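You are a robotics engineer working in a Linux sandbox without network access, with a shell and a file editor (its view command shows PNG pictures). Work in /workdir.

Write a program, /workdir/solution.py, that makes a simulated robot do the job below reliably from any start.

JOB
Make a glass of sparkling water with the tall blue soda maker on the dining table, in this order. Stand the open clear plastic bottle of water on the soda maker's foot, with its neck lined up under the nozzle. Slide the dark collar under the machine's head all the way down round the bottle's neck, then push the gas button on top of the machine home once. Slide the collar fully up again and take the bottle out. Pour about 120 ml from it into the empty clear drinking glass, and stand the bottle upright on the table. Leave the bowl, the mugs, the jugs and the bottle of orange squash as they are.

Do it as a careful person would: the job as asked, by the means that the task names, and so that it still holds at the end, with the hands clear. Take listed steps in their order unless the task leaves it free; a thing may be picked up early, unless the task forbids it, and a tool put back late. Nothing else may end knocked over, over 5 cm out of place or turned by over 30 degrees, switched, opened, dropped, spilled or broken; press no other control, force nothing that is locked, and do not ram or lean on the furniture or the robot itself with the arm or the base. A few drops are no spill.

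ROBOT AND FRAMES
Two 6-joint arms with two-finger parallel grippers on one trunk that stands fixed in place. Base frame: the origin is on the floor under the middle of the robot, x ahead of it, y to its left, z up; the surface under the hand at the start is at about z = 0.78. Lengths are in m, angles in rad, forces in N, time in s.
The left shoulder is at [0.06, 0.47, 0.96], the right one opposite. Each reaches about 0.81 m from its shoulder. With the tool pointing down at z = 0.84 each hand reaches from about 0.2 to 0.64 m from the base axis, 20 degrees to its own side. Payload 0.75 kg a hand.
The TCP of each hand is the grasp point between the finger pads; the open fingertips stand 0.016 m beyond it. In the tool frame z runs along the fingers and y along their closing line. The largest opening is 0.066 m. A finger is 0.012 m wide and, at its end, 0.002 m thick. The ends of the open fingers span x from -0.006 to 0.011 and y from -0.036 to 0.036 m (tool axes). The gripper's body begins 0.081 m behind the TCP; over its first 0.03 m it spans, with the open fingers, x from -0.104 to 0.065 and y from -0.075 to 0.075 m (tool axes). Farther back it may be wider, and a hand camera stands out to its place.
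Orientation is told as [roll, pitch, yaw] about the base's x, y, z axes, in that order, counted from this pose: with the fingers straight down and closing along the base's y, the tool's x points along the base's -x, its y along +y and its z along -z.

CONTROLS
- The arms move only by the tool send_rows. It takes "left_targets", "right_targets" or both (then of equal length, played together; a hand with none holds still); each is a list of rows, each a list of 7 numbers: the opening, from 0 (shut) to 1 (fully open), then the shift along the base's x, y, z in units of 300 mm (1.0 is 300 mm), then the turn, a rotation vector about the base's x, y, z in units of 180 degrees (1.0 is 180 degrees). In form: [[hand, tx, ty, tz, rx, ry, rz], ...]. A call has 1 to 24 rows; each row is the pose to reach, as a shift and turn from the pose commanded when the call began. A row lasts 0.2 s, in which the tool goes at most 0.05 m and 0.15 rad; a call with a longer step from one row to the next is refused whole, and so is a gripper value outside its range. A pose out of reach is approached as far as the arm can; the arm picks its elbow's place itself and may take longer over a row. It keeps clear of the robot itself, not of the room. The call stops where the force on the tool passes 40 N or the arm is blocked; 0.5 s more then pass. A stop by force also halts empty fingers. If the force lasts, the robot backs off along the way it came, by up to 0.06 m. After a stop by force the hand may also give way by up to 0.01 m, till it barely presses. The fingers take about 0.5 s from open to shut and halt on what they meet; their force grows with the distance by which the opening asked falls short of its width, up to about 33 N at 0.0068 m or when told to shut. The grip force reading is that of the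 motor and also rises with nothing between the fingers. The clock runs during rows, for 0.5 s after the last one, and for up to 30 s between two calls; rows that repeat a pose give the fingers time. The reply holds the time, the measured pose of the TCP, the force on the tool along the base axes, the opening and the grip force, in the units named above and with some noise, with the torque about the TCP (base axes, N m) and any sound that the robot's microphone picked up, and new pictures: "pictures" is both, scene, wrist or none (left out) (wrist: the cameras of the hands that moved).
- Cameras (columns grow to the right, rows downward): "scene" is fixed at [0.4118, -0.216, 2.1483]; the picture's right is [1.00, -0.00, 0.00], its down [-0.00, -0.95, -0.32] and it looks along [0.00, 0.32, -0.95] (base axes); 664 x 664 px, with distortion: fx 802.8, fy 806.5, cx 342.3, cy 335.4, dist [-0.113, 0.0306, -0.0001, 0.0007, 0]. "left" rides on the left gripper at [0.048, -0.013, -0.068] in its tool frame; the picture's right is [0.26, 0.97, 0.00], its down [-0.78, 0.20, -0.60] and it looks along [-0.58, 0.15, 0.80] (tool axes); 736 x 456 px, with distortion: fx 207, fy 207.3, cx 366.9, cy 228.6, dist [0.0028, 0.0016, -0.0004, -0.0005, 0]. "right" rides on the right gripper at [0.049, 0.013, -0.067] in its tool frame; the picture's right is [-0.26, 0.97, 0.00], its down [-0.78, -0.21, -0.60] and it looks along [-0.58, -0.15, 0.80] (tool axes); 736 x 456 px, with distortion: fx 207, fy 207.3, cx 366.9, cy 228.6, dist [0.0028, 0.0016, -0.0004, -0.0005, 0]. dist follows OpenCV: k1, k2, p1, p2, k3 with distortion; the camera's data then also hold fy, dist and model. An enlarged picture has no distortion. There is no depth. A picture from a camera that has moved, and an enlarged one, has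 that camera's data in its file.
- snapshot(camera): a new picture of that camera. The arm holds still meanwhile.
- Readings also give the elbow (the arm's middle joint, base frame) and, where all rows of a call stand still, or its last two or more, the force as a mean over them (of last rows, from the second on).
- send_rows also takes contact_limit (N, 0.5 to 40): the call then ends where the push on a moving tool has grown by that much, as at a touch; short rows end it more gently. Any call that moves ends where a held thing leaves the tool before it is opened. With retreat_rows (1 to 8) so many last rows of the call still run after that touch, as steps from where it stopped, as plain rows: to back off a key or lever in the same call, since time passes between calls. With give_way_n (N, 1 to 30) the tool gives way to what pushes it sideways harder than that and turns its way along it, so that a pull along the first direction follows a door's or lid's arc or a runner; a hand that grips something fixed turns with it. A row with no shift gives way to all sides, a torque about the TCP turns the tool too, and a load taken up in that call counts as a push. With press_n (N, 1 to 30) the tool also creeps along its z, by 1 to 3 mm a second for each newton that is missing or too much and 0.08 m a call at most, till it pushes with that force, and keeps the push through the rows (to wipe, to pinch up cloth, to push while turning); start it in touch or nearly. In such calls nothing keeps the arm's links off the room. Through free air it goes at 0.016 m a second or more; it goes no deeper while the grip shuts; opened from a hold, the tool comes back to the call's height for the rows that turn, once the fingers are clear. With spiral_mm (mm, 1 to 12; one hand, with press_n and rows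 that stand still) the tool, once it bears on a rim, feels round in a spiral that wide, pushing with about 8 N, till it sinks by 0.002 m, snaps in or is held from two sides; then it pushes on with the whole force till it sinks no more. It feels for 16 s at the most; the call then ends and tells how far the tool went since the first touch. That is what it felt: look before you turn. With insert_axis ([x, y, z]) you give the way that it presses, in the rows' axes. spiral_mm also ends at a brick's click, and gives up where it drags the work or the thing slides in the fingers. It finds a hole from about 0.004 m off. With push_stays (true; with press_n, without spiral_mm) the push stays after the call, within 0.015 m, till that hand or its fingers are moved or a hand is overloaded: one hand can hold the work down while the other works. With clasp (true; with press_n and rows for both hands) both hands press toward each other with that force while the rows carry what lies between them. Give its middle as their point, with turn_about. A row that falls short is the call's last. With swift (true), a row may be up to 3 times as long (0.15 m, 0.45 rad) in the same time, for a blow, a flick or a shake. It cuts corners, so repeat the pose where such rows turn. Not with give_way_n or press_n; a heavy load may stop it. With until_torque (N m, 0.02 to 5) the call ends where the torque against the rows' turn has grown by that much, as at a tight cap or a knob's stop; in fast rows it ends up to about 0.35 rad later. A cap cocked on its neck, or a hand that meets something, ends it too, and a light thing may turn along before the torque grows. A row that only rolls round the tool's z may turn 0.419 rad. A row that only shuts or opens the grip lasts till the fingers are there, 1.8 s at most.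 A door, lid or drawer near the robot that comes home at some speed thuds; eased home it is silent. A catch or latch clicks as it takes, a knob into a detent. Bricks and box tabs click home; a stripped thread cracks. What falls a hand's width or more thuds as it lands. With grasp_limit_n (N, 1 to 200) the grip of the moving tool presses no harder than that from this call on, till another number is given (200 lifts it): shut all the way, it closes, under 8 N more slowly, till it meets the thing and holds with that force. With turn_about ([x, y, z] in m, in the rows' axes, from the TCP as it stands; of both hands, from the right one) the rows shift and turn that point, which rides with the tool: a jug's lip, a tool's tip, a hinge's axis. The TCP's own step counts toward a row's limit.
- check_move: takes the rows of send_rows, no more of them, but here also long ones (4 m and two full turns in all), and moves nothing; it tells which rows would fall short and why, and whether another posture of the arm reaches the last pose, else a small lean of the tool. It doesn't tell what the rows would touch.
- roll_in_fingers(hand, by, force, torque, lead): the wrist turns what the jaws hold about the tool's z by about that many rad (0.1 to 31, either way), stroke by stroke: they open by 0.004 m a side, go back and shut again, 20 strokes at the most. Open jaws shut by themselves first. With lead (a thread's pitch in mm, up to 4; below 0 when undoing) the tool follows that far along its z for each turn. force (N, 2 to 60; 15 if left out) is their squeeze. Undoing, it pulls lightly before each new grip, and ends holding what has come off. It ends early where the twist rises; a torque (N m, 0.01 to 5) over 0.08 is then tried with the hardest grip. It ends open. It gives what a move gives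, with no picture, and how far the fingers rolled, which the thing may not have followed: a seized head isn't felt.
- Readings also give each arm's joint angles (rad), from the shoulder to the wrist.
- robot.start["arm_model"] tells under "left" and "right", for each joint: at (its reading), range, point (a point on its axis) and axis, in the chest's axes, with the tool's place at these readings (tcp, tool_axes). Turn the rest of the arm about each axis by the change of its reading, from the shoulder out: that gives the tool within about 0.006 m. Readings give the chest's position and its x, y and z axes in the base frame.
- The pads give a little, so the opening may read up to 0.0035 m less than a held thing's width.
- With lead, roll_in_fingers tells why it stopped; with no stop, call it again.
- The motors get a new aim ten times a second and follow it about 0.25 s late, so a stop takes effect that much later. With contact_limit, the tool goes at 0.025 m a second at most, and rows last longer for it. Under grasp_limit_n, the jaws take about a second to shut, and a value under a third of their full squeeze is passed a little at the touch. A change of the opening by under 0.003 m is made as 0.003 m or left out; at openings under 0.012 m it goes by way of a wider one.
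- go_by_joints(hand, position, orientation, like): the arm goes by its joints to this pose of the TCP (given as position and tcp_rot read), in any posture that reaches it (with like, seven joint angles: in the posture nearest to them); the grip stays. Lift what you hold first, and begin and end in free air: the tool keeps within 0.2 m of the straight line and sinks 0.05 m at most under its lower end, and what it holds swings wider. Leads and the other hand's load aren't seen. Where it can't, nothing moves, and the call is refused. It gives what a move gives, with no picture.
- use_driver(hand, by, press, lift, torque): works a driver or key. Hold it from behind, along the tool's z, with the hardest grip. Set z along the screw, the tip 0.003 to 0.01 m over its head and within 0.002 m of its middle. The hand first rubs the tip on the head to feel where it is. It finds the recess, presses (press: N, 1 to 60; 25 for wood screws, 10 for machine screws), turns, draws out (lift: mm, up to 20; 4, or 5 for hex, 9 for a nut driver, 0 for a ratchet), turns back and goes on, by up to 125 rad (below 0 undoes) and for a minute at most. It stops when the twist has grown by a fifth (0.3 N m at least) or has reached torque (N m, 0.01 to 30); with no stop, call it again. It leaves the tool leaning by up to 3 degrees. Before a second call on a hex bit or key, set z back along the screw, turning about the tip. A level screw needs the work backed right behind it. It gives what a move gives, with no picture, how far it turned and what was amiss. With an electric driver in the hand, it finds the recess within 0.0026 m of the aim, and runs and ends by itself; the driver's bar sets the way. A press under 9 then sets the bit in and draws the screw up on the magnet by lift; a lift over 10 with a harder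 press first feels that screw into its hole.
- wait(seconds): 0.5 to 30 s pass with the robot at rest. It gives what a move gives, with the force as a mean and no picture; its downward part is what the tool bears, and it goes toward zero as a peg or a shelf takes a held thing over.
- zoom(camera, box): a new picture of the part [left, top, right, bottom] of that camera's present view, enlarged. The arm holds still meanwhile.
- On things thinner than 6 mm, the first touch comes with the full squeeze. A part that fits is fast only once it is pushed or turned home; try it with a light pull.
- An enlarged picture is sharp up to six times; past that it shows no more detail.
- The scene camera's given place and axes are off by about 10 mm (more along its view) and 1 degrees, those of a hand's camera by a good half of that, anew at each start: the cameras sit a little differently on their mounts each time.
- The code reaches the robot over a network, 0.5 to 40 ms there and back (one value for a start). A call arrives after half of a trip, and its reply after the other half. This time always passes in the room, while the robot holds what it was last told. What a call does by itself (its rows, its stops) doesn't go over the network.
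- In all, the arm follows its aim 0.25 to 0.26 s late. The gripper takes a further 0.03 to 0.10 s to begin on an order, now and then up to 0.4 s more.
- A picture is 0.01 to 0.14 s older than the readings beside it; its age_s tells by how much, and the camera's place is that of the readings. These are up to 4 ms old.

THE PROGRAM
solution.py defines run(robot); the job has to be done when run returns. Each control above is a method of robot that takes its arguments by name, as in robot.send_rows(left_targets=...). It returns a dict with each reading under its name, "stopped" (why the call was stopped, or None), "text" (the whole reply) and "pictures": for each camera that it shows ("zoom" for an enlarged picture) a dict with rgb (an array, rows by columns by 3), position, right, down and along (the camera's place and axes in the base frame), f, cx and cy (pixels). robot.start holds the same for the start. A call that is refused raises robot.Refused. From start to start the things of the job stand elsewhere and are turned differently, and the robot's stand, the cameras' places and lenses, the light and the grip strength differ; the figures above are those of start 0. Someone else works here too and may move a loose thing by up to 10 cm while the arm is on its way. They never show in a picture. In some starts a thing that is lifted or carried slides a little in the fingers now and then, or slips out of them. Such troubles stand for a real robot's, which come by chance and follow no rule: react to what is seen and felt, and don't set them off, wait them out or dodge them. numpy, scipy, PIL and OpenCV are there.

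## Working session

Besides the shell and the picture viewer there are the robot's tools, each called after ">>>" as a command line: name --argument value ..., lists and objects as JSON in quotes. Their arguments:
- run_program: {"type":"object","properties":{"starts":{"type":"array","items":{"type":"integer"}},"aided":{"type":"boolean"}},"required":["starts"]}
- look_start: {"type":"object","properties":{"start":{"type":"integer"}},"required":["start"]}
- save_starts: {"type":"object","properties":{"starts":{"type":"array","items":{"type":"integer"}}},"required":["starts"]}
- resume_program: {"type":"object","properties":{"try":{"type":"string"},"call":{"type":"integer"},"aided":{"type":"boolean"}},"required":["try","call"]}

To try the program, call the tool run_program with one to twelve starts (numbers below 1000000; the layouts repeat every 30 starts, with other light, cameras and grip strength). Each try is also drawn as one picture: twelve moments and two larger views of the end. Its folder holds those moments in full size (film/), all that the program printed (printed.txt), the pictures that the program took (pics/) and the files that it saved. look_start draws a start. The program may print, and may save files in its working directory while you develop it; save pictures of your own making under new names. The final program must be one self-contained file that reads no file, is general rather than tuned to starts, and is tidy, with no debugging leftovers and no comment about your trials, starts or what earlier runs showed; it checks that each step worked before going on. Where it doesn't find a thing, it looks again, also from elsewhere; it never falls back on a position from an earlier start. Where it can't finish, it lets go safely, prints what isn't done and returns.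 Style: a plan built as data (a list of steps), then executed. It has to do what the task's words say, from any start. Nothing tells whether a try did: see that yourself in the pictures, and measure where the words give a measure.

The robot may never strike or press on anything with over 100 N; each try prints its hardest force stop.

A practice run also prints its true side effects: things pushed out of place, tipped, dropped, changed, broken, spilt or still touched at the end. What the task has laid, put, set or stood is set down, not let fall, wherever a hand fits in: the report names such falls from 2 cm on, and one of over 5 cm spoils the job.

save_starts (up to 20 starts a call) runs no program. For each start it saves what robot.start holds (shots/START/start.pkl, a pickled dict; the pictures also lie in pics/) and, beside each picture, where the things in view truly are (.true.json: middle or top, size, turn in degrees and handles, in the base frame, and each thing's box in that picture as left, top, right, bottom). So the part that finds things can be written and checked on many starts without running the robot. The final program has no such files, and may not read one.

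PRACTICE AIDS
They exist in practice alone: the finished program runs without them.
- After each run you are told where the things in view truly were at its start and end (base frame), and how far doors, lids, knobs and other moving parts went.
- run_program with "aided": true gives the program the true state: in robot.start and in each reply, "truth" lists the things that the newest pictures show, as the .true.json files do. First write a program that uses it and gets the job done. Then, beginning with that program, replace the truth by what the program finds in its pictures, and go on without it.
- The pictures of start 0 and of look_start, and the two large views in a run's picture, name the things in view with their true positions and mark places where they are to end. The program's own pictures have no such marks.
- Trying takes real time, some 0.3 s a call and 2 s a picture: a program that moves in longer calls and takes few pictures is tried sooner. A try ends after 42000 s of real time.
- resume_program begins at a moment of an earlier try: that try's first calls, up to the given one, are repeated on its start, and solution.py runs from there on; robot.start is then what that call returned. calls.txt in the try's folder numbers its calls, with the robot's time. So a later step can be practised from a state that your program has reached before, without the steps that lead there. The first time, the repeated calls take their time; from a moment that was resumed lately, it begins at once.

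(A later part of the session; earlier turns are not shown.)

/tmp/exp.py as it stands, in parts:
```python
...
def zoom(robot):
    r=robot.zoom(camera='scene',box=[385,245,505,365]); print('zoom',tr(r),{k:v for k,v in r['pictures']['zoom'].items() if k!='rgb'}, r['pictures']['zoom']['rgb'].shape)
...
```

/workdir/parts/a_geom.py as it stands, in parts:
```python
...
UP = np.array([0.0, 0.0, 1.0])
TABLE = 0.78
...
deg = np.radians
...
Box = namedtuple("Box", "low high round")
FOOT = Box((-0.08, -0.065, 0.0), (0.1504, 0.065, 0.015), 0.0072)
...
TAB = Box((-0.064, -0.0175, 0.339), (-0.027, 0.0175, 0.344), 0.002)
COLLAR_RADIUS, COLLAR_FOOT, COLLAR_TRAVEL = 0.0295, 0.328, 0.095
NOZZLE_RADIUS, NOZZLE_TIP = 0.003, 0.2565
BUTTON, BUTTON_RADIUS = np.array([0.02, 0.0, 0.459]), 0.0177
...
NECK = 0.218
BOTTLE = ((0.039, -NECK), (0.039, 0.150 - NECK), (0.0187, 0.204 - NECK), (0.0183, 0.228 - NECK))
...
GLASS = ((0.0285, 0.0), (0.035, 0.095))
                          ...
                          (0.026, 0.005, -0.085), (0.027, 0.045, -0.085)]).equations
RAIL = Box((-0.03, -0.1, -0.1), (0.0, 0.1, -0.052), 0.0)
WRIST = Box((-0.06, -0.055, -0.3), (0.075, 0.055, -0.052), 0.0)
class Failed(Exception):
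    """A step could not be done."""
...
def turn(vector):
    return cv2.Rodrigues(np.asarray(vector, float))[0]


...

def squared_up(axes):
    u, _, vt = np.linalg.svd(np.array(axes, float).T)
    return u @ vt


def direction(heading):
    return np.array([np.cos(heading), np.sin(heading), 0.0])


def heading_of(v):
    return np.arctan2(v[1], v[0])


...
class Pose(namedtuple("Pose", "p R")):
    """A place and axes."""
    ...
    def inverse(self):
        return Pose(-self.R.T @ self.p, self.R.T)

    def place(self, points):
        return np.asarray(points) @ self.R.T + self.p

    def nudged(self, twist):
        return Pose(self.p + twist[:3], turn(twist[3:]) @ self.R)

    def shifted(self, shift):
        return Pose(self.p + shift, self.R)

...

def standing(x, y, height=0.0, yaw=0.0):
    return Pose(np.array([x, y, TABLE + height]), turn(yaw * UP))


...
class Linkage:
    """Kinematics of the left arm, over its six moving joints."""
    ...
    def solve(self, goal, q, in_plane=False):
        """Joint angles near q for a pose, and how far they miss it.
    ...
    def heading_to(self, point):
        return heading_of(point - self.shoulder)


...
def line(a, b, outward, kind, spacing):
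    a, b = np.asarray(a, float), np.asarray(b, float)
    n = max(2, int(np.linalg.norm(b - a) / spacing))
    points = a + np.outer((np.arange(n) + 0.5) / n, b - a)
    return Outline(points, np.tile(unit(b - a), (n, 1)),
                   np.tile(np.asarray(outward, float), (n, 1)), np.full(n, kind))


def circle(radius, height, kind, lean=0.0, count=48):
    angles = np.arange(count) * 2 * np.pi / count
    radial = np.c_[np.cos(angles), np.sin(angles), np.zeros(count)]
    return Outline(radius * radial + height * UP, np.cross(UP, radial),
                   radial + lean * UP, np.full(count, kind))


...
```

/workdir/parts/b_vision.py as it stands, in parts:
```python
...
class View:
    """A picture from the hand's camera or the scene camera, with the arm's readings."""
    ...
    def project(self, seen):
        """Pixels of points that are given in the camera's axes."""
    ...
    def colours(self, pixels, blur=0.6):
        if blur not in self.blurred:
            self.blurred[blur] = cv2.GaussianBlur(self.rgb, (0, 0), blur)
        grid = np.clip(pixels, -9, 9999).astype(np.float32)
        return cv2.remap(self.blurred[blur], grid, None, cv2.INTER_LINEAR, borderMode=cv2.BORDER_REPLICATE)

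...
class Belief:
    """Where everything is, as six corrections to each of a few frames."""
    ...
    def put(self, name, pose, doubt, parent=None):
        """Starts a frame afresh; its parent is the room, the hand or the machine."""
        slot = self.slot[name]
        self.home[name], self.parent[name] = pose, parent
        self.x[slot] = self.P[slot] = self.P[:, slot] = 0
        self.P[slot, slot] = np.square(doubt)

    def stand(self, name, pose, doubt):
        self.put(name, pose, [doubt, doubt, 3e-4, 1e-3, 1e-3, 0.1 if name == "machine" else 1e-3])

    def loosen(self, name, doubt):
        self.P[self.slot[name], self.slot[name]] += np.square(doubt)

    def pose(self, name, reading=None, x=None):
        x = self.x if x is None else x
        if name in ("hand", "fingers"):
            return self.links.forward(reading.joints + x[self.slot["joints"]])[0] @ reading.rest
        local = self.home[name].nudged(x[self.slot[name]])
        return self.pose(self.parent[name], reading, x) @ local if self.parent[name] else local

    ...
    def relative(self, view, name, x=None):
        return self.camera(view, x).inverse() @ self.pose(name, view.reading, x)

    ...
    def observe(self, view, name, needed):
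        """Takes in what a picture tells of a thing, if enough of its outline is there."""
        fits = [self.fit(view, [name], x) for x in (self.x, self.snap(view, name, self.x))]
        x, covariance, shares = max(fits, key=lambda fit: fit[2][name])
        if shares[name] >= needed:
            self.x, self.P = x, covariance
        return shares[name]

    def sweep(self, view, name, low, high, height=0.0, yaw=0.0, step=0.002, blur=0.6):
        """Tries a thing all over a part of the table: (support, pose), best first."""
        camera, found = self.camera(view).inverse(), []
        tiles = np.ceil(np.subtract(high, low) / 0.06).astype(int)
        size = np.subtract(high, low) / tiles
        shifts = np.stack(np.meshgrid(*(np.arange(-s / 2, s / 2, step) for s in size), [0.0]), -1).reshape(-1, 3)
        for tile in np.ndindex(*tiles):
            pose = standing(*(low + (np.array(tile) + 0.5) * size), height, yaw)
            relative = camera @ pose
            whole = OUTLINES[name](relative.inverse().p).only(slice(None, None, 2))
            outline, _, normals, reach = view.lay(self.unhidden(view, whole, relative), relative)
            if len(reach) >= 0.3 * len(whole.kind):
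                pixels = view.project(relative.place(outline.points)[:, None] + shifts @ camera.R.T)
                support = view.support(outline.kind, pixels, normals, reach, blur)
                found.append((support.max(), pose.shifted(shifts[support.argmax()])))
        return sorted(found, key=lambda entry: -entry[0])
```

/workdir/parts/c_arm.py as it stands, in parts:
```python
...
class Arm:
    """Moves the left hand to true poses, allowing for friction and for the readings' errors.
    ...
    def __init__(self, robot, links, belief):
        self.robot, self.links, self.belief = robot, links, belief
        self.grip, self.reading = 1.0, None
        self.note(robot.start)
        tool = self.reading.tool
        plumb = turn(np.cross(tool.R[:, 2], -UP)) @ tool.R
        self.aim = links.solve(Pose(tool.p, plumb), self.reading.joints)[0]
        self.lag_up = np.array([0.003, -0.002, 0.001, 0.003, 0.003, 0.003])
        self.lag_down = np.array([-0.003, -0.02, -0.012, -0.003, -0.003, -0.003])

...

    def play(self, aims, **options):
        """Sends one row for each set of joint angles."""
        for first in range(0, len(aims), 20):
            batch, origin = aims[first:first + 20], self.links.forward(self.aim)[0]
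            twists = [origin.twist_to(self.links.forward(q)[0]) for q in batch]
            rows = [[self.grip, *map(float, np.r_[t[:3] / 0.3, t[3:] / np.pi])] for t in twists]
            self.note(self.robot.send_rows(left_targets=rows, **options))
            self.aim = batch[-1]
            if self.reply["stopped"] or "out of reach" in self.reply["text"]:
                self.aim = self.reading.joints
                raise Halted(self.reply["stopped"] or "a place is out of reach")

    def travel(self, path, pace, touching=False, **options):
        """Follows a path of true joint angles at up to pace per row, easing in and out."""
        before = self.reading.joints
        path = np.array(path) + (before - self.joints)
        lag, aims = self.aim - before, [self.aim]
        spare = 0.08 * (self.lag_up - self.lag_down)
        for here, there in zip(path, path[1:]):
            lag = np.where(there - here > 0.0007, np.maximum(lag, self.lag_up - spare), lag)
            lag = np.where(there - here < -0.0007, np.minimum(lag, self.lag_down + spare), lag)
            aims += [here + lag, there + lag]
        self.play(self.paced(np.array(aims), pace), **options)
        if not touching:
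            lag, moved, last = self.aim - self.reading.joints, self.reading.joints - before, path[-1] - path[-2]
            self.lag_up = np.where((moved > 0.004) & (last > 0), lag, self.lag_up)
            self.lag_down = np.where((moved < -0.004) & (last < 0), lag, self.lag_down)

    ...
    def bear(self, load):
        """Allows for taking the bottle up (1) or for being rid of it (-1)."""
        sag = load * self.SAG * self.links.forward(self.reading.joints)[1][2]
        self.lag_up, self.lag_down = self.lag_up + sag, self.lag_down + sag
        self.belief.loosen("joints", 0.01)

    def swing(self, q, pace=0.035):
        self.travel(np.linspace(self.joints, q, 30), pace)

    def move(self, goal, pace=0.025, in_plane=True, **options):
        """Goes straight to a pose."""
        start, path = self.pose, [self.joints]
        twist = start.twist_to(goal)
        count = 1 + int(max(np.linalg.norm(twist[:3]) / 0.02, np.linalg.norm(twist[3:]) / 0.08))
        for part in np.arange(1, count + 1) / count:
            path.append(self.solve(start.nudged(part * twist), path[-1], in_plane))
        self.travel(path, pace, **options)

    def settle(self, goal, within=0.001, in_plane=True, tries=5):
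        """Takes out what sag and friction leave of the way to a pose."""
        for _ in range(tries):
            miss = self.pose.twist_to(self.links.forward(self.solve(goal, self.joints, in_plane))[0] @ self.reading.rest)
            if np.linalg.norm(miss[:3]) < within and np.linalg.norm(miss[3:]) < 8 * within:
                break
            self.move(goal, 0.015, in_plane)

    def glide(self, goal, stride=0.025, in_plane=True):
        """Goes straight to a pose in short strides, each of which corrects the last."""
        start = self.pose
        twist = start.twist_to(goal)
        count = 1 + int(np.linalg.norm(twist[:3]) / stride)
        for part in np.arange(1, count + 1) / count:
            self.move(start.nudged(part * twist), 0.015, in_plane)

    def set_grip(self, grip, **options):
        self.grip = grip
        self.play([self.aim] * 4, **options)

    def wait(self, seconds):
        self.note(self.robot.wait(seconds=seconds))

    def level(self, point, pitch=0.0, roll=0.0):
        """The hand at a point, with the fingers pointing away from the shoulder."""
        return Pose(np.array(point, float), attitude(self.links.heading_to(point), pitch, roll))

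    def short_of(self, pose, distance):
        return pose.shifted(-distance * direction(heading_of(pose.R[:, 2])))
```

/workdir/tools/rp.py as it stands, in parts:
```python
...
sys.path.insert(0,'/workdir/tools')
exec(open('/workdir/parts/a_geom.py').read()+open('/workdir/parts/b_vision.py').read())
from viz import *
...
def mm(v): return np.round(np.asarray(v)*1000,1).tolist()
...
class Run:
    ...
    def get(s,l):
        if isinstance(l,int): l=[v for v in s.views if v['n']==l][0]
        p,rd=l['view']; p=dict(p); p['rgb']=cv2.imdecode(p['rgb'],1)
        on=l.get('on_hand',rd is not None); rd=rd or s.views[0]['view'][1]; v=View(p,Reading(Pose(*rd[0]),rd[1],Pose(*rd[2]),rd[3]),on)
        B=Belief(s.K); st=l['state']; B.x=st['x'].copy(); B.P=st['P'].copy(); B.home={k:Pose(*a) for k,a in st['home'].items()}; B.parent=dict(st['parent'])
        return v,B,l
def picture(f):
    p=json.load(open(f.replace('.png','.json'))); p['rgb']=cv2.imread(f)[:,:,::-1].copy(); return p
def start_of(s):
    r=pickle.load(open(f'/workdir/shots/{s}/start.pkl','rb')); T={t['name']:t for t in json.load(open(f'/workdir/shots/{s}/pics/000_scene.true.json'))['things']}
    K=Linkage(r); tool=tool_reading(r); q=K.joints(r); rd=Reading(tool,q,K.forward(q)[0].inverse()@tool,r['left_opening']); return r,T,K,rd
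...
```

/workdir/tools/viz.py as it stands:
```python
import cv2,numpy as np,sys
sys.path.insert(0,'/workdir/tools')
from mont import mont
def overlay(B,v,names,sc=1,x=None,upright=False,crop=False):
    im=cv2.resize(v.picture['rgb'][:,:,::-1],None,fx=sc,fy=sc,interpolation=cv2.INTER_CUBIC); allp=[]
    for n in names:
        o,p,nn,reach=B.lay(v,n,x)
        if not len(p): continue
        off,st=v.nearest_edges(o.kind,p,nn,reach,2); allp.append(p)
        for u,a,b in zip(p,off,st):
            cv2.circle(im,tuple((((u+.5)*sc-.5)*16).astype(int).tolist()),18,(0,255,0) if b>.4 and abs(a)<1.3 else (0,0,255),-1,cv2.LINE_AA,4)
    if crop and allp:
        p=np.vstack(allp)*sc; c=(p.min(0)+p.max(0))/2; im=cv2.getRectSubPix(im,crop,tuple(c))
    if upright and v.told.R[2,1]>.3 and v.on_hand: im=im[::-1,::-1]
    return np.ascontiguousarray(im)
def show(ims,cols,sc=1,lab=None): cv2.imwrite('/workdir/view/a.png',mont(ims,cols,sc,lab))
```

```bash
cd /workdir/tools; cat > t_zsweep.py <<'E'
from rp import *
for s in range(1,13):
    r,T,K,rd=start_of(s); B=Belief(K); t0=time.time()
    v=View(r['pictures']['scene'],rd,False); Z=[View(picture(f),rd,False) for f in sorted(glob.glob(f'/workdir/runs/015_start{s}/pics/*zoom.png'))]
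    c=B.sweep(v,'machine',(.42,-.3),(.8,.6),step=.01,blur=3); B.stand('machine',c[0][1],.03); sh=B.observe(v,'machine',.3)
    m=B.pose('machine'); e=(m.p-T["soda maker's seat"]['top'])[:2]; o=f'{s} {Z[1].size} '
    for n,tn,h,z,zo,to in(('bottle','soda bottle',NECK,Z[1],Z[2],'juice glass'),('glass','juice glass',0,Z[2],Z[1],'soda bottle')):
        tr=np.array(T[tn]['centre'])[:2]+e
        c=B.sweep(z,n,tr-.115,tr+.105,h,step=.0015,blur=1.5); far=[a for a in c if np.linalg.norm(a[1].p[:2]-tr)>.012]
        t2=np.array(T[to]['centre'])[:2]+e; c2=[a for a in B.sweep(zo,n,t2-.115,t2+.105,h,step=.0015,blur=1.5) if np.linalg.norm(a[1].p[:2]-tr)>.012]
        sh=[]
        for zz,cc in ((z,c),(z,far),(zo,c2)):
            B.stand(n,cc[0][1],.002); sh.append(B.observe(zz,n,9))
        o+=f'| {n} {c[0][0]:.2f}/{sh[0]:.2f} err {mm(c[0][1].p[:2]-tr)} 2nd {far[0][0]:.2f}/{sh[1]:.2f} other {c2[0][0]:.2f}/{sh[2]:.2f} d{np.linalg.norm(c2[0][1].p[:2]-t2):.2f} '
    print(o,round(time.time()-t0,1),flush=True)
E
python3 t_zsweep.py
python3 - <<'E'
from rp import *
R=Run('009')
for n in (176,178,180,182,227):
    v,B,l=R.get(n); g=B.pose('glass').p[:2]
    c=B.sweep(v,'glass',g-.115,g+.105,step=.002,blur=1.5); far=[a for a in c if np.linalg.norm(a[1].p[:2]-g)>.012]
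    print(n,round(c[0][0],2),mm(c[0][1].p[:2]-g),round(far[0][0],2),mm(far[0][1].p[:2]-g),round(B.observe(v,'glass',9),2))
E
```

```text
1 [664 664] | bottle 0.62/0.78 err [-0.5, -2.0] 2nd 0.30/0.35 other 0.15/0.15 d0.03 | glass 0.71/0.93 err [-0.5, -2.0] 2nd 0.36/0.93 other 0.52/0.60 d0.14  1.7
2 [664 664] | bottle 0.57/0.59 err [-6.0, -2.0] 2nd 0.38/0.31 other 0.27/0.25 d0.13 | glass 0.83/0.97 err [-5.0, 2.5] 2nd 0.37/0.30 other 0.35/0.22 d0.13  1.5
3 [664 664] | bottle 0.58/0.61 err [1.0, -5.0] 2nd 0.23/0.14 other 0.16/0.08 d0.01 | glass 0.54/0.85 err [-0.5, -3.5] 2nd 0.31/0.22 other 0.45/0.55 d0.01  1.6
4 [664 664] | bottle 0.58/0.60 err [-0.5, -5.0] 2nd 0.33/0.59 other 0.18/0.09 d0.01 | glass 0.79/0.84 err [-2.0, -5.0] 2nd 0.38/0.35 other 0.36/0.53 d0.02  1.6
5 [664 664] | bottle 0.65/0.70 err [-0.5, -5.0] 2nd 0.25/0.11 other 0.29/0.24 d0.11 | glass 0.81/0.89 err [-2.0, -3.5] 2nd 0.33/0.17 other 0.42/0.48 d0.01  1.6
6 [664 664] | bottle 0.46/0.70 err [-3.5, -6.0] 2nd 0.29/0.40 other 0.21/0.12 d0.03 | glass 0.79/0.83 err [-0.5, -2.0] 2nd 0.33/0.83 other 0.52/0.31 d0.12  1.7
7 [664 664] | bottle 0.64/0.71 err [5.5, -5.0] 2nd 0.22/0.13 other 0.21/0.08 d0.13 | glass 0.59/0.81 err [-3.5, -5.0] 2nd 0.37/0.34 other 0.51/0.62 d0.01  1.7
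8 [664 664] | bottle 0.60/0.80 err [1.0, -2.0] 2nd 0.20/0.77 other 0.20/0.11 d0.01 | glass 0.62/0.89 err [-2.0, -3.5] 2nd 0.29/0.33 other 0.50/0.59 d0.01  1.6
9 [664 664] | bottle 0.62/0.68 err [1.0, -6.0] 2nd 0.20/0.19 other 0.20/0.10 d0.01 | glass 0.65/0.80 err [-2.0, -5.0] 2nd 0.44/0.81 other 0.36/0.51 d0.01  1.7
10 [664 664] | bottle 0.66/0.65 err [2.5, -3.5] 2nd 0.22/0.24 other 0.18/0.12 d0.03 | glass 0.81/0.93 err [-2.0, -2.0] 2nd 0.41/0.93 other 0.36/0.54 d0.01  1.8
11 [664 664] | bottle 0.47/0.62 err [-7.5, -2.0] 2nd 0.21/0.16 other 0.19/0.12 d0.04 | glass 0.68/0.78 err [2.5, 2.5] 2nd 0.25/0.79 other 0.38/0.24 d0.05  1.7
12 [664 664] | bottle 0.62/0.67 err [1.0, -2.0] 2nd 0.25/0.14 other 0.21/0.10 d0.04 | glass 0.65/0.88 err [-0.5, -0.5] 2nd 0.19/0.18 other 0.36/0.26 d0.10  2.0
176 0.25 [104.0, -50.0] 0.25 [104.0, -50.0] 0.48
178 0.49 [60.0, -69.0] 0.49 [60.0, -69.0] 0.42
180 0.68 [104.0, 52.0] 0.68 [104.0, 52.0] 0.52
182 0.55 [-1.0, 1.0] 0.45 [64.0, -71.0] 0.5
227 0.54 [-3.0, 1.0] 0.49 [31.0, -69.0] 0.59
```

```bash
cd /workdir/tools; cat > t_lv.py <<'E'
from rp import *
R=Run(sys.argv[1]); ims=[]; lab=[]
for n in map(int,sys.argv[2:]):
    v,B,l=R.get(n); B.observe(v,'bottle',.3); B.observe(v,'glass',.3); rel=B.relative(v,'glass'); sc=2.2
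    c=v.project(rel.place([0,0,.04])); c[0]=np.clip(c[0],170,736-170)
    raw=cv2.resize(v.picture['rgb'][:,:,::-1],None,fx=sc,fy=sc,interpolation=cv2.INTER_CUBIC); im=overlay(B,v,['glass'],sc)
    for h,col in ((.006,(255,0,0)),(.02,(255,255,0)),(.05,(255,0,255))):
        r=np.interp(h,[0,.095],[.0263,.0328]); p=v.project(rel.place(circle(r,h,'x',count=40).points))
        for u in p: cv2.circle(im,tuple(((u+.5)*sc).astype(int).tolist()),1,col,-1)
    for i in (raw,im): ims.append(cv2.getRectSubPix(i,(750,440),tuple(c*sc))); lab.append(n)
show(ims,2,1,lab)
E
python3 t_lv.py 009 182 212 224 227
```

```text
(no output)
```

View /workdir/view/a.png

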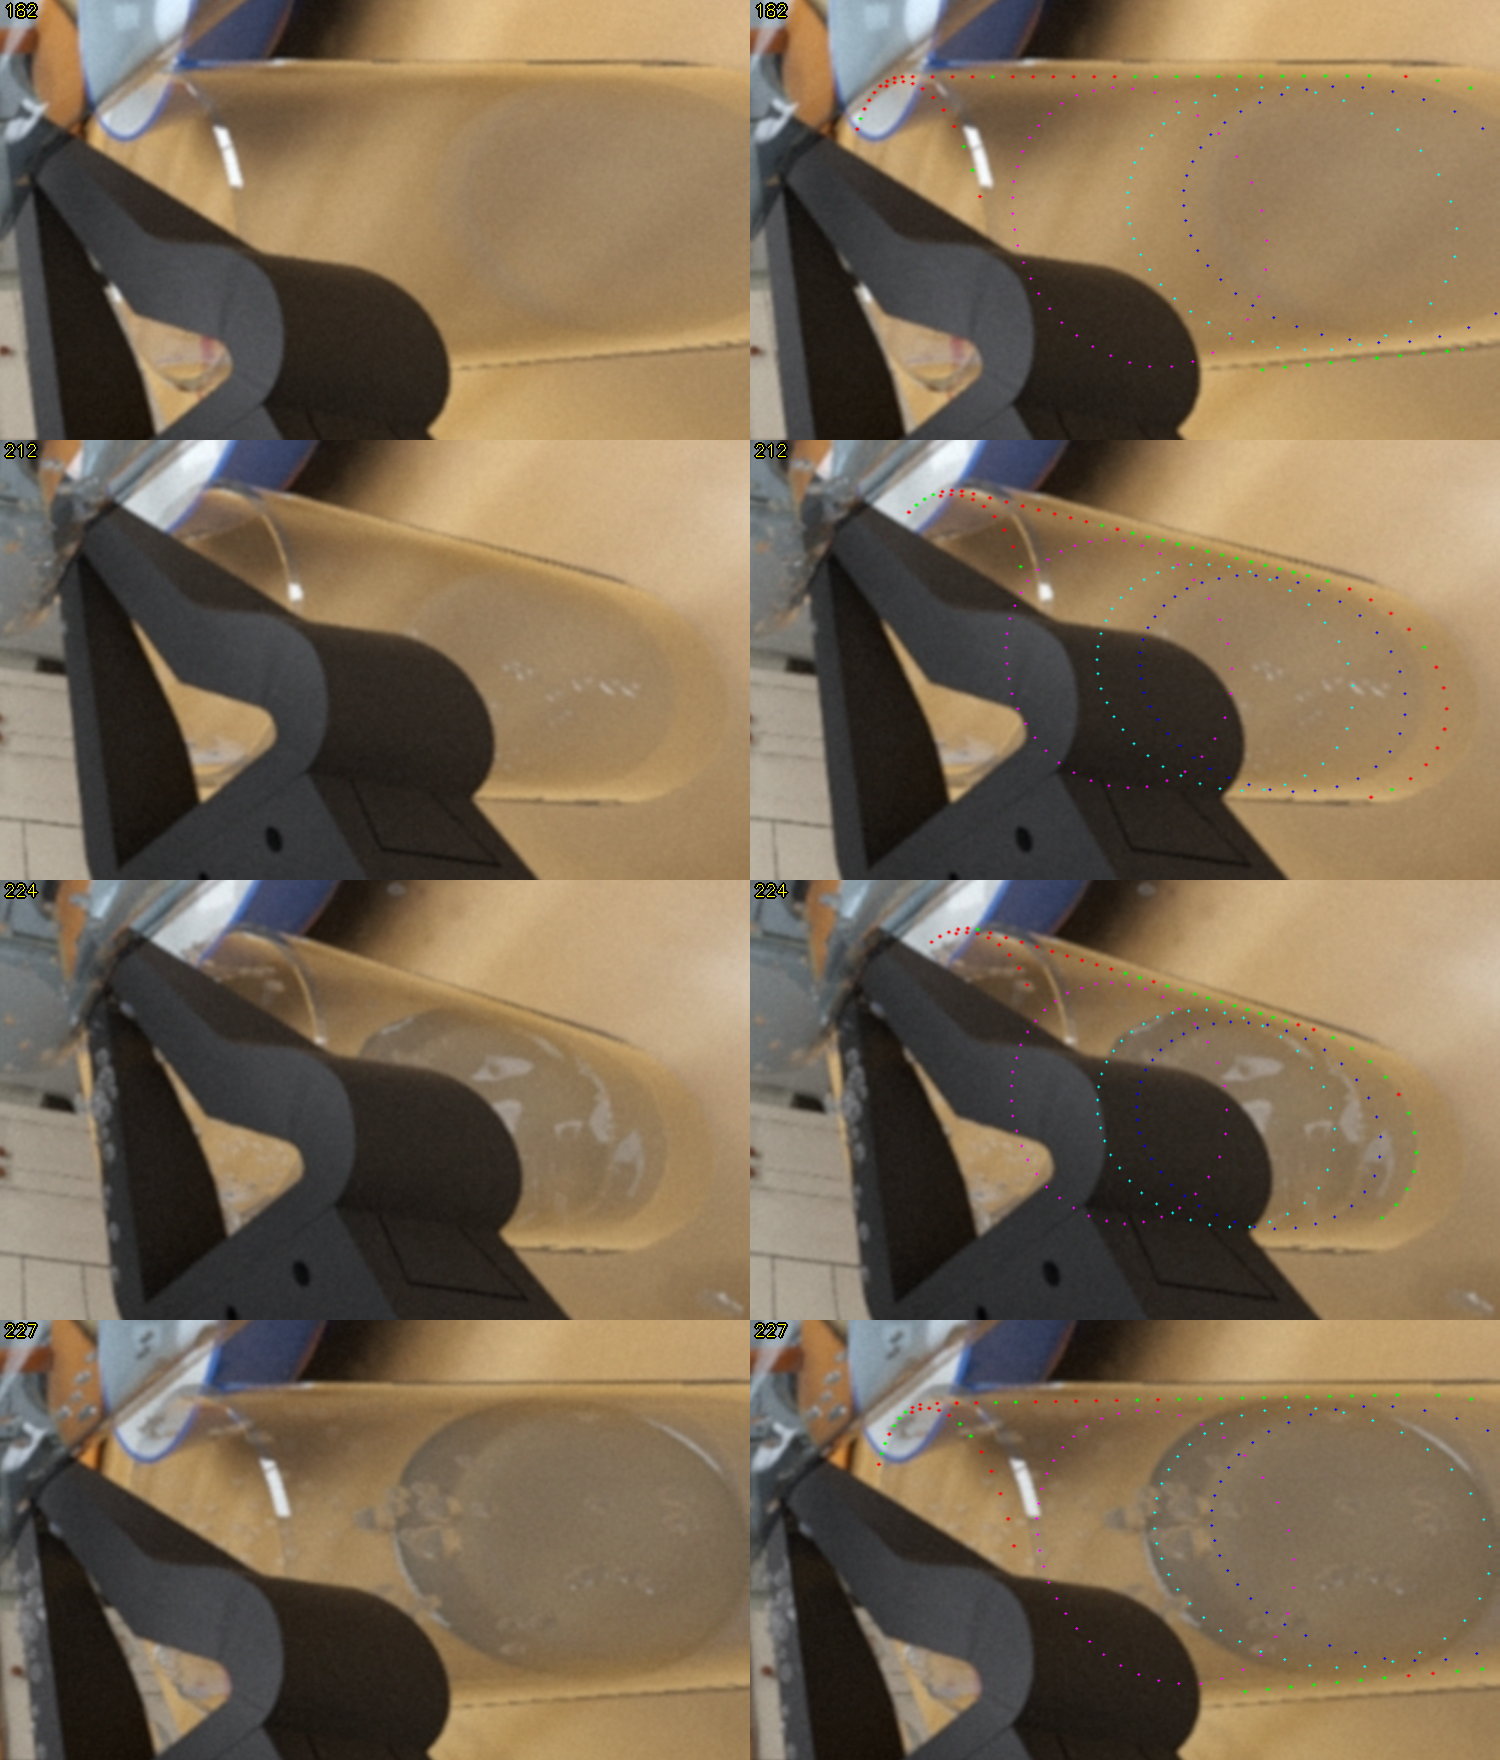

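```bash
cd /workdir; python3 - <<'E'
s=open('parts/c_arm.py').read()
s=s.replace('''        self.grip, self.reading = 1.0, None
''','''        self.grip, self.reading, self.strained = 1.0, None, False
''')
s=s.replace('''        spare = 0.08 * (self.lag_up - self.lag_down)
''','''        spare = 0.08 * (self.lag_up - self.lag_down)
        if self.strained and not touching:
            lag = np.clip(lag, self.lag_down + 3 * spare, self.lag_up - 3 * spare)
        self.strained = touching
''')
s=s.replace('''    def set_grip(self, grip, **options):
        self.grip = grip
        self.play([self.aim] * 4, **options)
''','''    def set_grip(self, grip):
        """Stops pressing, if the arm does, and then moves the fingers."""
        if self.strained:
            self.travel([self.joints] * 2, 0.015)
        if grip != self.grip:
            self.grip = grip
            self.play([self.aim] * 4)
''')
s=s[:s.index('    def short_of')]+'''    def short_of(self, pose, distance):
        """A pose drawn back along its fingers, as far as the arm can fold."""
        room = np.linalg.norm((pose.p - self.links.shoulder)[:2]) - 0.31
        return pose.shifted(-np.clip(room, 0, distance) * direction(heading_of(pose.R[:, 2])))

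    def rise(self, heading, pitch=0.0):
        """Folds the arm, with the hand above the bottle and clear of the soda maker."""
        point = self.links.shoulder + 0.34 * direction(heading) + (0.16 + 0.05 * pitch) * UP
        self.swing(self.solve(self.level(point, pitch), np.array([-heading, -0.3, 2.5, 0, pitch - 0.7, 0]), True))

    def go(self, goal):
        """Takes the empty hand to a pose; where it has to swing or tip, it rises first."""
        here, there = self.links.heading_to(self.pose.p), self.links.heading_to(goal.p)
        if abs(here - there) > deg(10) or self.pose.R[2, 2] < -0.2:
            self.rise(here)
            self.rise(there)
        self.move(goal)
'''
s=s.replace('def play(self, aims, **options)','def play(self, aims)').replace('left_targets=rows, **options','left_targets=rows')
s=s.replace('def travel(self, path, pace, touching=False, **options)','def travel(self, path, pace, touching=False)').replace('pace), **options)','pace))')
s=s.replace('in_plane=True, **options):','in_plane=True, touching=False):').replace('self.travel(path, pace, **options)','self.travel(path, pace, touching)')
open('parts/c_arm.py','w').write(s)
E
cat > parts/d_eyes.py <<'E'


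# ---------------------------------------------------------------- looking

class Eyes:
    """Finds things from above, and refines their places with the hand's camera."""

    NEEDED = {"bottle": 0.48, "glass": 0.68}  # share of the outline that proves a find
    LOOKOUTS = deg([-50, 10, -25])

    def __init__(self, robot, arm, belief):
        self.robot, self.arm, self.belief = robot, arm, belief
        self.latest = {camera: View(robot.start["pictures"][camera], arm.reading, camera == "left")
                       for camera in ("scene", "left")}

    def view(self, camera):
        picture = self.robot.snapshot(camera=camera)["pictures"][camera]
        self.latest[camera] = View(picture, self.arm.reading, camera == "left")
        return self.latest[camera]

    def close_up(self, camera, point, width=0.38):
        """An enlarged picture round a point. The camera has not moved since its last picture."""
        whole = self.latest[camera]
        seen = self.belief.camera(whole).inverse().place(point)
        half = min(whole.picture["f"] * width / 2 / max(seen[2], 0.1), whole.size.min() / 2)
        centre = np.clip(whole.project(seen), half, whole.size - half)
        box = np.r_[centre - half, centre + half].round().astype(int).tolist()
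        return View(self.robot.zoom(camera=camera, box=box)["pictures"]["zoom"], self.arm.reading, whole.on_hand)

    def look(self, *names):
        """Refines the soda maker and these things from the hand; tells how well the last one fits."""
        view = self.view("left")
        return [self.belief.observe(view, name, 0.3) for name in ("machine", *names)][-1]

    def resting(self, name, point):
        """The pose of the bottle or glass if it stands at a point, on the table or on the foot."""
        on_foot = gap_to(FOOT, self.belief.pose("machine").inverse().place(point)) == 0
        return standing(*point[:2], on_foot * FOOT.high[2] + (name == "bottle") * NECK)

    def locate(self, name, near=None, camera="scene"):
        """Searches a hand's breadth round a point, or round where the thing was last seen."""
        belief = self.belief
        near = self.resting(name, belief.pose(name).p if near is None else near).p
        view = self.close_up(camera, np.r_[near[:2], (TABLE + near[2]) / 2])
        other = ({"bottle", "glass"} - {name}).pop()
        best, most = belief.saved(), self.NEEDED[name]
        before = best
        for _, pose in belief.sweep(view, name, near[:2] - 0.115, near[:2] + 0.115, near[2] - TABLE, 0.0015, 1.5)[:3]:
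            belief.restore(before)
            if other not in belief.home or flat(belief.pose(other, view.reading).p - pose.p) > 0.06:
                belief.stand(name, self.resting(name, pose.p), 0.003)
                share = belief.observe(view, name, most)
                if share >= most:
                    best, most = belief.saved(), share
        belief.restore(best)
        return best is not before

    def views(self):
        """Pictures to search in: as things stand, then with the hand at other places."""
        yield "scene", self.view("scene")
        for heading in self.LOOKOUTS:
            self.arm.rise(self.arm.links.heading_to(self.arm.pose.p))
            self.arm.rise(heading, deg(70))
            yield "scene", self.view("scene")
            yield "left", self.view("left")

    def find_machine(self):
        for camera, view in self.views():
            for _, pose in self.belief.sweep(view, "machine", (0.42, -0.3), (0.8, 0.6), 0.0, 0.01, 3)[:2]:
                before = self.belief.saved()
                self.belief.stand("machine", pose, 0.03)
                if self.belief.observe(view, "machine", 0.5) >= 0.5:
                    self.belief.loosen("machine", [0.005, 0.005, 0, 0, 0, 0.02])
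                    return
                self.belief.restore(before)
        raise Failed("the soda maker is not to be seen")

    def find(self, name):
        """Searches the whole table in front of the soda maker's back."""
        x, y, _ = self.belief.pose("machine").p
        for camera, view in self.views():
            if view.on_hand:
                self.belief.observe(view, "machine", 0.4)
            found = self.belief.sweep(view, name, (0.3, y - 0.5), (x + 0.06, y + 0.4), (name == "bottle") * NECK)
            if any(self.locate(name, pose.p, camera) for _, pose in found[:3]):
                return
        raise Failed(f"the {name} is not to be seen")
E
cat > parts/e_job.py <<'E'


# ---------------------------------------------------------------- the job

class Job:
    """The steps. Each checks its result, and can be begun again after recover()."""

    CARRY = 0.024  # the bottle's base over the table: just clear of the foot
    AJAR = 0.55    # the fingers' opening for the collar's tab

    def __init__(self, robot):
        self.links = Linkage(robot.start)
        self.belief = Belief(self.links)
        self.arm = Arm(robot, self.links, self.belief)
        self.eyes = Eyes(robot, self.arm, self.belief)
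        self.pushed = False

    # ---- places

    @property
    def machine(self):
        return self.belief.pose("machine")

    @property
    def seat(self):
        return self.machine.place(FOOT.high[2] * UP)

    @property
    def base(self):
        """The middle of the bottle's base."""
        return self.belief.pose("bottle", self.arm.reading).place(-NECK * UP)

    @property
    def holding(self):
        return self.belief.parent.get("bottle") == "hand"

    def room(self, points):
        """The gap between a bottle at these points and the glass or the soda maker's foot."""
        to_glass = flat(points - self.belief.pose("glass").p) - GLASS[-1][0]
        return np.minimum(to_glass, gap_to(FOOT, self.machine.inverse().place(points))) - BOTTLE[0][0]

    def strip(self):
        """Points all over the strip of table in front of the soda maker."""
        grid = np.meshgrid(np.arange(-0.24, -0.05, 0.01), np.arange(-0.4, 0.3, 0.01), [0.0])
        return self.machine.place(np.stack(grid, -1).reshape(-1, 3))

    def free_spot(self, near):
        spots = self.strip()
        return spots[(flat(spots - near) + 10 * np.maximum(0.05 - self.room(spots), 0)).argmin()]

    def gate(self):
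        """The point beside the foot from which the bottle goes in under the nozzle."""
        angles = deg(np.arange(-30, 61, 5))
        ways = np.array([np.linspace(self.seat, self.machine.place(-0.16 * direction(a)), 12) for a in angles])
        to_glass = flat(ways - self.belief.pose("glass").p).min(1)
        return ways[(np.minimum(to_glass, 0.11) - 0.01 * np.abs(angles - deg(30))).argmax(), -1]

    # ---- handling the bottle

    def upright_at(self, base):
        """The hand's pose that has the held bottle upright, with its base at a point."""
        held, neck = self.belief.local("bottle"), base + NECK * UP
        axes = self.arm.level(neck).R
        axes = turn(np.cross(axes @ held.R[:, 2], UP)) @ axes
        return Pose(neck - axes @ held.p, axes)

    def check_hold(self):
        """Makes sure that the bottle is still well in the fingers, and sees how it hangs."""
        if self.arm.reading.opening < 0.028:
            raise Failed("the bottle has slipped out")
        self.belief.loosen("bottle", [0.002, 0.0003, 0.001, 0, 0.015, 0.015])
        self.eyes.look("bottle")
        if flat(self.belief.local("bottle").p[[0, 2]]) > 0.006:
            raise Failed("the bottle has slid in the fingers")

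    def pick_up(self):
        if self.holding:
            return
        arm, eyes = self.arm, self.eyes

        def neck():
            return arm.level(self.base + NECK * UP)

        on_table = self.base[2] < TABLE + 0.005
        if on_table and not eyes.locate("bottle"):
            eyes.find("bottle")
        arm.go(arm.short_of(neck(), 0.16))
        arm.set_grip(1)
        for distance in (0.16, 0.07):
            arm.settle(arm.short_of(neck(), distance), distance / 50)
            before = self.base
            if on_table and eyes.locate("bottle") and flat(self.base - before) > 0.02:
                raise Failed("the bottle has been moved")
            eyes.look("bottle")
        arm.glide(neck())
        eyes.look("bottle")
        arm.settle(neck(), 0.0015)
        arm.set_grip(0)
        if not 0.031 < arm.reading.opening < 0.041:
            raise Failed("the fingers missed the bottle's neck")
        base, held = self.base, arm.pose.inverse() @ self.belief.pose("bottle")
        self.belief.put("bottle", Pose(held.p * (1, 0, 1), held.R), [0.002, 0.001, 0.002, 1e-3, 0.02, 0.02], "hand")
        arm.bear(1)
        lifted = np.r_[base[:2], TABLE + (self.CARRY if on_table else FOOT.high[2] + 0.006)]
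        arm.move(self.upright_at(lifted), 0.008)
        self.check_hold()
        arm.settle(self.upright_at(lifted), 0.002)

    def carry(self, goal):
        """Carries the bottle low over the table, round the glass and the foot."""
        if gap_to(FOOT, self.machine.inverse().place(self.base)) < 0.02:
            self.shift(self.gate())
        start, turns = self.base, np.vstack([self.strip(), (self.base + goal) / 2])
        legs = np.concatenate([np.linspace(start, turns, 20), np.linspace(turns, goal, 20)])
        length = flat(turns - start) + flat(goal - turns)
        via = turns[(length + 10 * np.maximum(0.035 - self.room(legs), 0).max(0)
                     + 10 * np.maximum(0.035 - self.room(legs), 0).mean(0)).argmin()]
        straight = flat(via - start) + flat(goal - via) < flat(goal - start) + 0.002
        for point in (goal,) if straight else (via, goal):
            for stop in np.linspace(self.base, point, 2 + int(flat(point - self.base) / 0.15))[1:]:
                self.arm.move(self.upright_at(np.r_[stop[:2], TABLE + self.CARRY]), 0.015)
                self.check_hold()

    def shift(self, goal):
        """Moves the bottle between the foot and the nozzle, which leave it little play."""
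        height = TABLE + FOOT.high[2] + 0.0065
        for stop in np.linspace(self.base, goal, 2 + int(flat(goal - self.base) / 0.06)):
            self.arm.glide(self.upright_at(np.r_[stop[:2], height]), 0.02)
            self.check_hold()
            self.arm.settle(self.upright_at(np.r_[stop[:2], height]), 0.002, tries=2)

    def set_down(self, spot, within):
        """Lowers the bottle till the hand sinks no more, lets go and backs off."""
        arm = self.arm
        for _ in range(4):
            miss = spot + 0.005 * UP - self.base
            if flat(miss) < within and abs(miss[2]) < 0.003:
                break
            arm.settle(arm.pose.shifted(miss), within, tries=2)
            self.belief.loosen("bottle", [0.001, 0.0003, 0.001, 0, 0.005, 0.005])
            self.eyes.look("bottle")
        arm.move(arm.pose.shifted((spot - self.base)[2] * UP), 0.004)
        arm.bear(-1)
        for _ in range(8):
            height = arm.pose.p[2]
            arm.move(arm.pose.shifted(-0.003 * UP), 0.004, touching=True)
            if height - arm.pose.p[2] < 0.0015:
                break
        self.let_go()

    def let_go(self):
        if self.holding:
            self.belief.stand("bottle", self.eyes.resting("bottle", self.base), 0.004)
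        self.arm.set_grip(1)
        self.arm.glide(self.arm.short_of(self.arm.pose, 0.06), 0.03)
        self.eyes.look("bottle")
        self.arm.move(self.arm.short_of(self.arm.pose, 0.1))

    # ---- steps

    def survey(self):
        self.belief.observe(self.eyes.latest["left"], "fingers", 0.5)
        self.eyes.find_machine()
        self.eyes.find("bottle")
        self.eyes.find("glass")
        self.arm.rise(self.links.heading_to(self.seat))
        if self.eyes.look() < 0.4:
            raise Failed("the hand's camera does not show the soda maker where it should be")

    def seat_bottle(self):
        self.pick_up()
        if flat(self.base - self.seat) > 0.08:
            self.eyes.locate("glass")
            self.carry(self.gate())
        self.shift(self.seat)
        self.set_down(self.seat, 0.001)
        if flat(self.base - self.seat) > 0.003:
            raise Failed("the bottle's neck is not under the nozzle")

    def slide_collar(self, drop):
        """Slides the collar by its tab till it is that far below its top."""
        arm, eyes, belief = self.arm, self.eyes, self.belief

        def tab(depth):
            return arm.level(self.machine.place(TAB_GRIP - depth * UP), roll=deg(90))

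        def dropped():
            return -belief.local("collar").p[2]

        def depth():
            return TABLE + TAB_GRIP[2] - arm.pose.p[2]

        arm.go(arm.short_of(tab(dropped()), 0.1))
        arm.set_grip(self.AJAR)
        eyes.look("collar")
        arm.settle(arm.short_of(tab(dropped()), 0.04), 0.0015)
        eyes.look("collar")
        arm.glide(tab(dropped()), 0.015)
        arm.settle(tab(dropped()), 0.0015)
        arm.set_grip(0)
        if not 0.003 < arm.reading.opening < 0.009:
            raise Failed("the fingers missed the collar's tab")
        way, beyond = (1, 0.008) if drop else (-1, 0.003)
        try:
            for _ in range(10):
                if way * (drop - depth()) < 0.025:
                    break
                arm.move(tab(depth() + way * 0.02), 0.01, touching=True)
            eyes.look()
            arm.move(tab(drop + way * beyond), 0.006, touching=True)
            for _ in range(3):
                if way * (drop - depth()) > 0.0005:
                    arm.move(tab(drop + way * 0.003), 0.005, touching=True)
        finally:
            belief.put("collar", Pose(-np.clip(depth(), 0, COLLAR_TRAVEL) * UP, np.eye(3)),
                       [1e-4, 1e-4, 0.005, 1e-4, 1e-4, 1e-4], "machine")
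            belief.loosen("machine", [0.0015, 0.0015, 0, 0, 0, 0.01])
        arm.set_grip(self.AJAR)
        arm.move(arm.short_of(tab(dropped()), 0.05), 0.015)
        if eyes.look("collar") < 0.3 or abs(dropped() - drop) > 0.003:
            raise Failed("the collar is not at its stop")
        arm.move(arm.short_of(tab(dropped()), 0.11))

    def push_button(self):
        """Pushes with the shut fingertips till the button clicks."""
        if self.pushed:
            return
        arm = self.arm

        def over(height):
            hand = arm.level(self.machine.place(BUTTON + height * UP), deg(27))
            return hand.shifted(-hand.R @ FINGERTIP)

        def height():
            return (arm.pose.place(FINGERTIP) - self.machine.place(BUTTON))[2]

        arm.go(arm.short_of(arm.level(self.seat + 0.385 * UP), 0.19))
        arm.set_grip(0)
        arm.swing(arm.solve(arm.short_of(over(0.04), 0.14), arm.joints, True))
        self.eyes.look()
        arm.move(over(0.03))
        self.eyes.look()
        arm.settle(over(0.012), 0.002)
        try:
            for _ in range(24):
                arm.move(over(height() - 0.0035), 0.005, touching=True)
                self.pushed = "click" in arm.reply["text"]
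                if self.pushed or height() < -0.012:
                    break
            if not self.pushed:
                raise Failed("the gas button did not click")
            arm.move(over(height() - 0.004), 0.005, touching=True)
            arm.wait(1.5)
        finally:
            arm.move(over(0.04))
            arm.move(arm.short_of(over(0.04), 0.14))
            arm.rise(self.links.heading_to(self.seat))

    def take_out(self):
        self.pick_up()
        if self.room(self.base) < 0:
            self.shift(self.gate())
        self.check_hold()

    def pour(self, volume):
        Pour(self).run(volume)

    def stand_bottle(self):
        spot = self.free_spot(self.machine.place((-0.15, -0.28, 0)))
        if self.holding or self.room(self.base) < 0 or not self.eyes.locate("bottle"):
            self.pick_up()
            self.carry(spot)
            self.set_down(spot, 0.005)
        self.arm.rise(self.links.heading_to(self.base))
        if not self.eyes.locate("bottle"):
            raise Failed("the bottle is not seen standing")

    def recover(self):
        """Puts down what is held and draws the hand back."""
        arm = self.arm
        if self.holding and arm.reading.opening < 0.028:
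            arm.bear(-1)
            self.let_go()
        elif self.holding:
            over_foot = gap_to(FOOT, self.machine.inverse().place(self.base))
            spot = self.seat if over_foot < 0.005 else self.free_spot(self.base)
            arm.glide(self.upright_at(np.r_[spot[:2], self.base[2]]))
            self.set_down(spot, 0.003)
        else:
            arm.set_grip(1)
            arm.move(arm.short_of(arm.pose, 0.16))
        arm.rise(self.links.heading_to(arm.pose.p))
E
cat > parts/z_plan.py <<'E'


Step = namedtuple("Step", "what action arguments")

PLAN = [
    Step("find the soda maker, the bottle and the glass", Job.survey, ()),
    Step("stand the bottle under the nozzle", Job.seat_bottle, ()),
    Step("slide the collar down", Job.slide_collar, (COLLAR_TRAVEL,)),
    Step("push the gas button", Job.push_button, ()),
    Step("slide the collar up", Job.slide_collar, (0.0,)),
    Step("take the bottle out", Job.take_out, ()),
    Step("pour 120 ml into the glass", Job.pour, (120,)),
    Step("stand the bottle on the table", Job.stand_bottle, ()),
]
TRIES = 6


def attempt(robot, action, *arguments):
    """Runs an action; returns what went wrong, or None."""
    try:
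        action(*arguments)
    except (Failed, robot.Refused) as trouble:
        return str(trouble)
    return None


def run(robot):
    job = Job(robot)
    for index, step in enumerate(PLAN):
        for _ in range(TRIES):
            trouble = attempt(robot, step.action, job, *step.arguments)
            if trouble is None:
                print(f"Done: {step.what}.")
                break
            print(f"Trying to {step.what}: {trouble}.")
            attempt(robot, job.recover)
        else:
            print("Not done: " + "; ".join(rest.what for rest in PLAN[index:]) + ".")
            return
E
python3 - <<'E'
s=open('/workdir/parts/a_geom.py').read()
s=s.replace('''COLLAR_RADIUS, COLLAR_FOOT''','''TAB_GRIP = np.array([-0.062, 0.0, 0.3415])
COLLAR_RADIUS, COLLAR_FOOT''',1)
s=s.replace('''RAIL = Box(''','''FINGERTIP = np.array([0.0075, 0.0, 0.016])  # the corner that pushes the button
RAIL = Box(''',1)
s=s.replace('''def squared_up(axes):''','''def flat(v):
    """Length over the table."""
    return np.hypot(v[..., 0], v[..., 1])


def gap_to(box, points):
    """Distance over the table from points to a box."""
    return flat(points - np.clip(points, box.low, box.high))


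def squared_up(axes):''',1)
s=s.replace('''def standing(x, y, height=0.0, yaw=0.0):
    return Pose(np.array([x, y, TABLE + height]), turn(yaw * UP))''','''def standing(x, y, height=0.0):
    return Pose(np.array([x, y, TABLE + height]), np.eye(3))''')
open('/workdir/parts/a_geom.py','w').write(s)
s=open('/workdir/parts/b_vision.py').read()
s=s.replace('height=0.0, yaw=0.0, step=0.002','height=0.0, step=0.002').replace('size), height, yaw)','size), height)')
s=s.replace('''    def pose(self, name, reading=None, x=None):
        x = self.x if x is None else x
''','''    def saved(self):
        return self.x.copy(), self.P.copy(), dict(self.home), dict(self.parent)

    def restore(self, saved):
        self.x, self.P, self.home, self.parent = (part.copy() for part in saved)

    def local(self, name, x=None):
        return self.home[name].nudged((self.x if x is None else x)[self.slot[name]])

    def pose(self, name, reading=None, x=None):
        x = self.x if x is None else x
''').replace('''        local = self.home[name].nudged(x[self.slot[name]])
''','''        local = self.local(name, x)
''')
open('/workdir/parts/b_vision.py','w').write(s)
E
grep -n "heard" runs/009_start0/printed.txt | head
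```

```text
95:   # 106 None ['heard: click']
```

```bash
cd /workdir/tools; cat > t_wall.py <<'E'
from rp import *
R=Run(sys.argv[1]); ims=[]; lab=[]
for n in map(int,sys.argv[2:]):
    v,B,l=R.get(n); rel=B.relative(v,'glass'); eye=rel.inverse().p
    hs=np.arange(-.005,.096,.0005); an=heading_of(eye)+np.pi+deg(np.arange(-100,101,2.))
    r=np.interp(hs,[0,.095],[.0263,.0328]); pts=np.stack([r[:,None]*np.cos(an),r[:,None]*np.sin(an),hs[:,None]+0*an],-1)
    im=v.colours(v.project(rel.place(pts)))[::-1,:,::-1].clip(0,255).astype(np.uint8).copy()
    im=cv2.resize(im,None,fx=2,fy=2)
    for h in np.arange(0,.1,.01): y=int((hs[-1]-h)/.0005*2); cv2.line(im,(0,y),(6,y),(0,0,255))
    ims.append(im); lab.append(n)
show(ims,8,1,lab)
E
python3 t_wall.py 009 180 182 196 212 216 220 224 227
```

```text
(no output)
```

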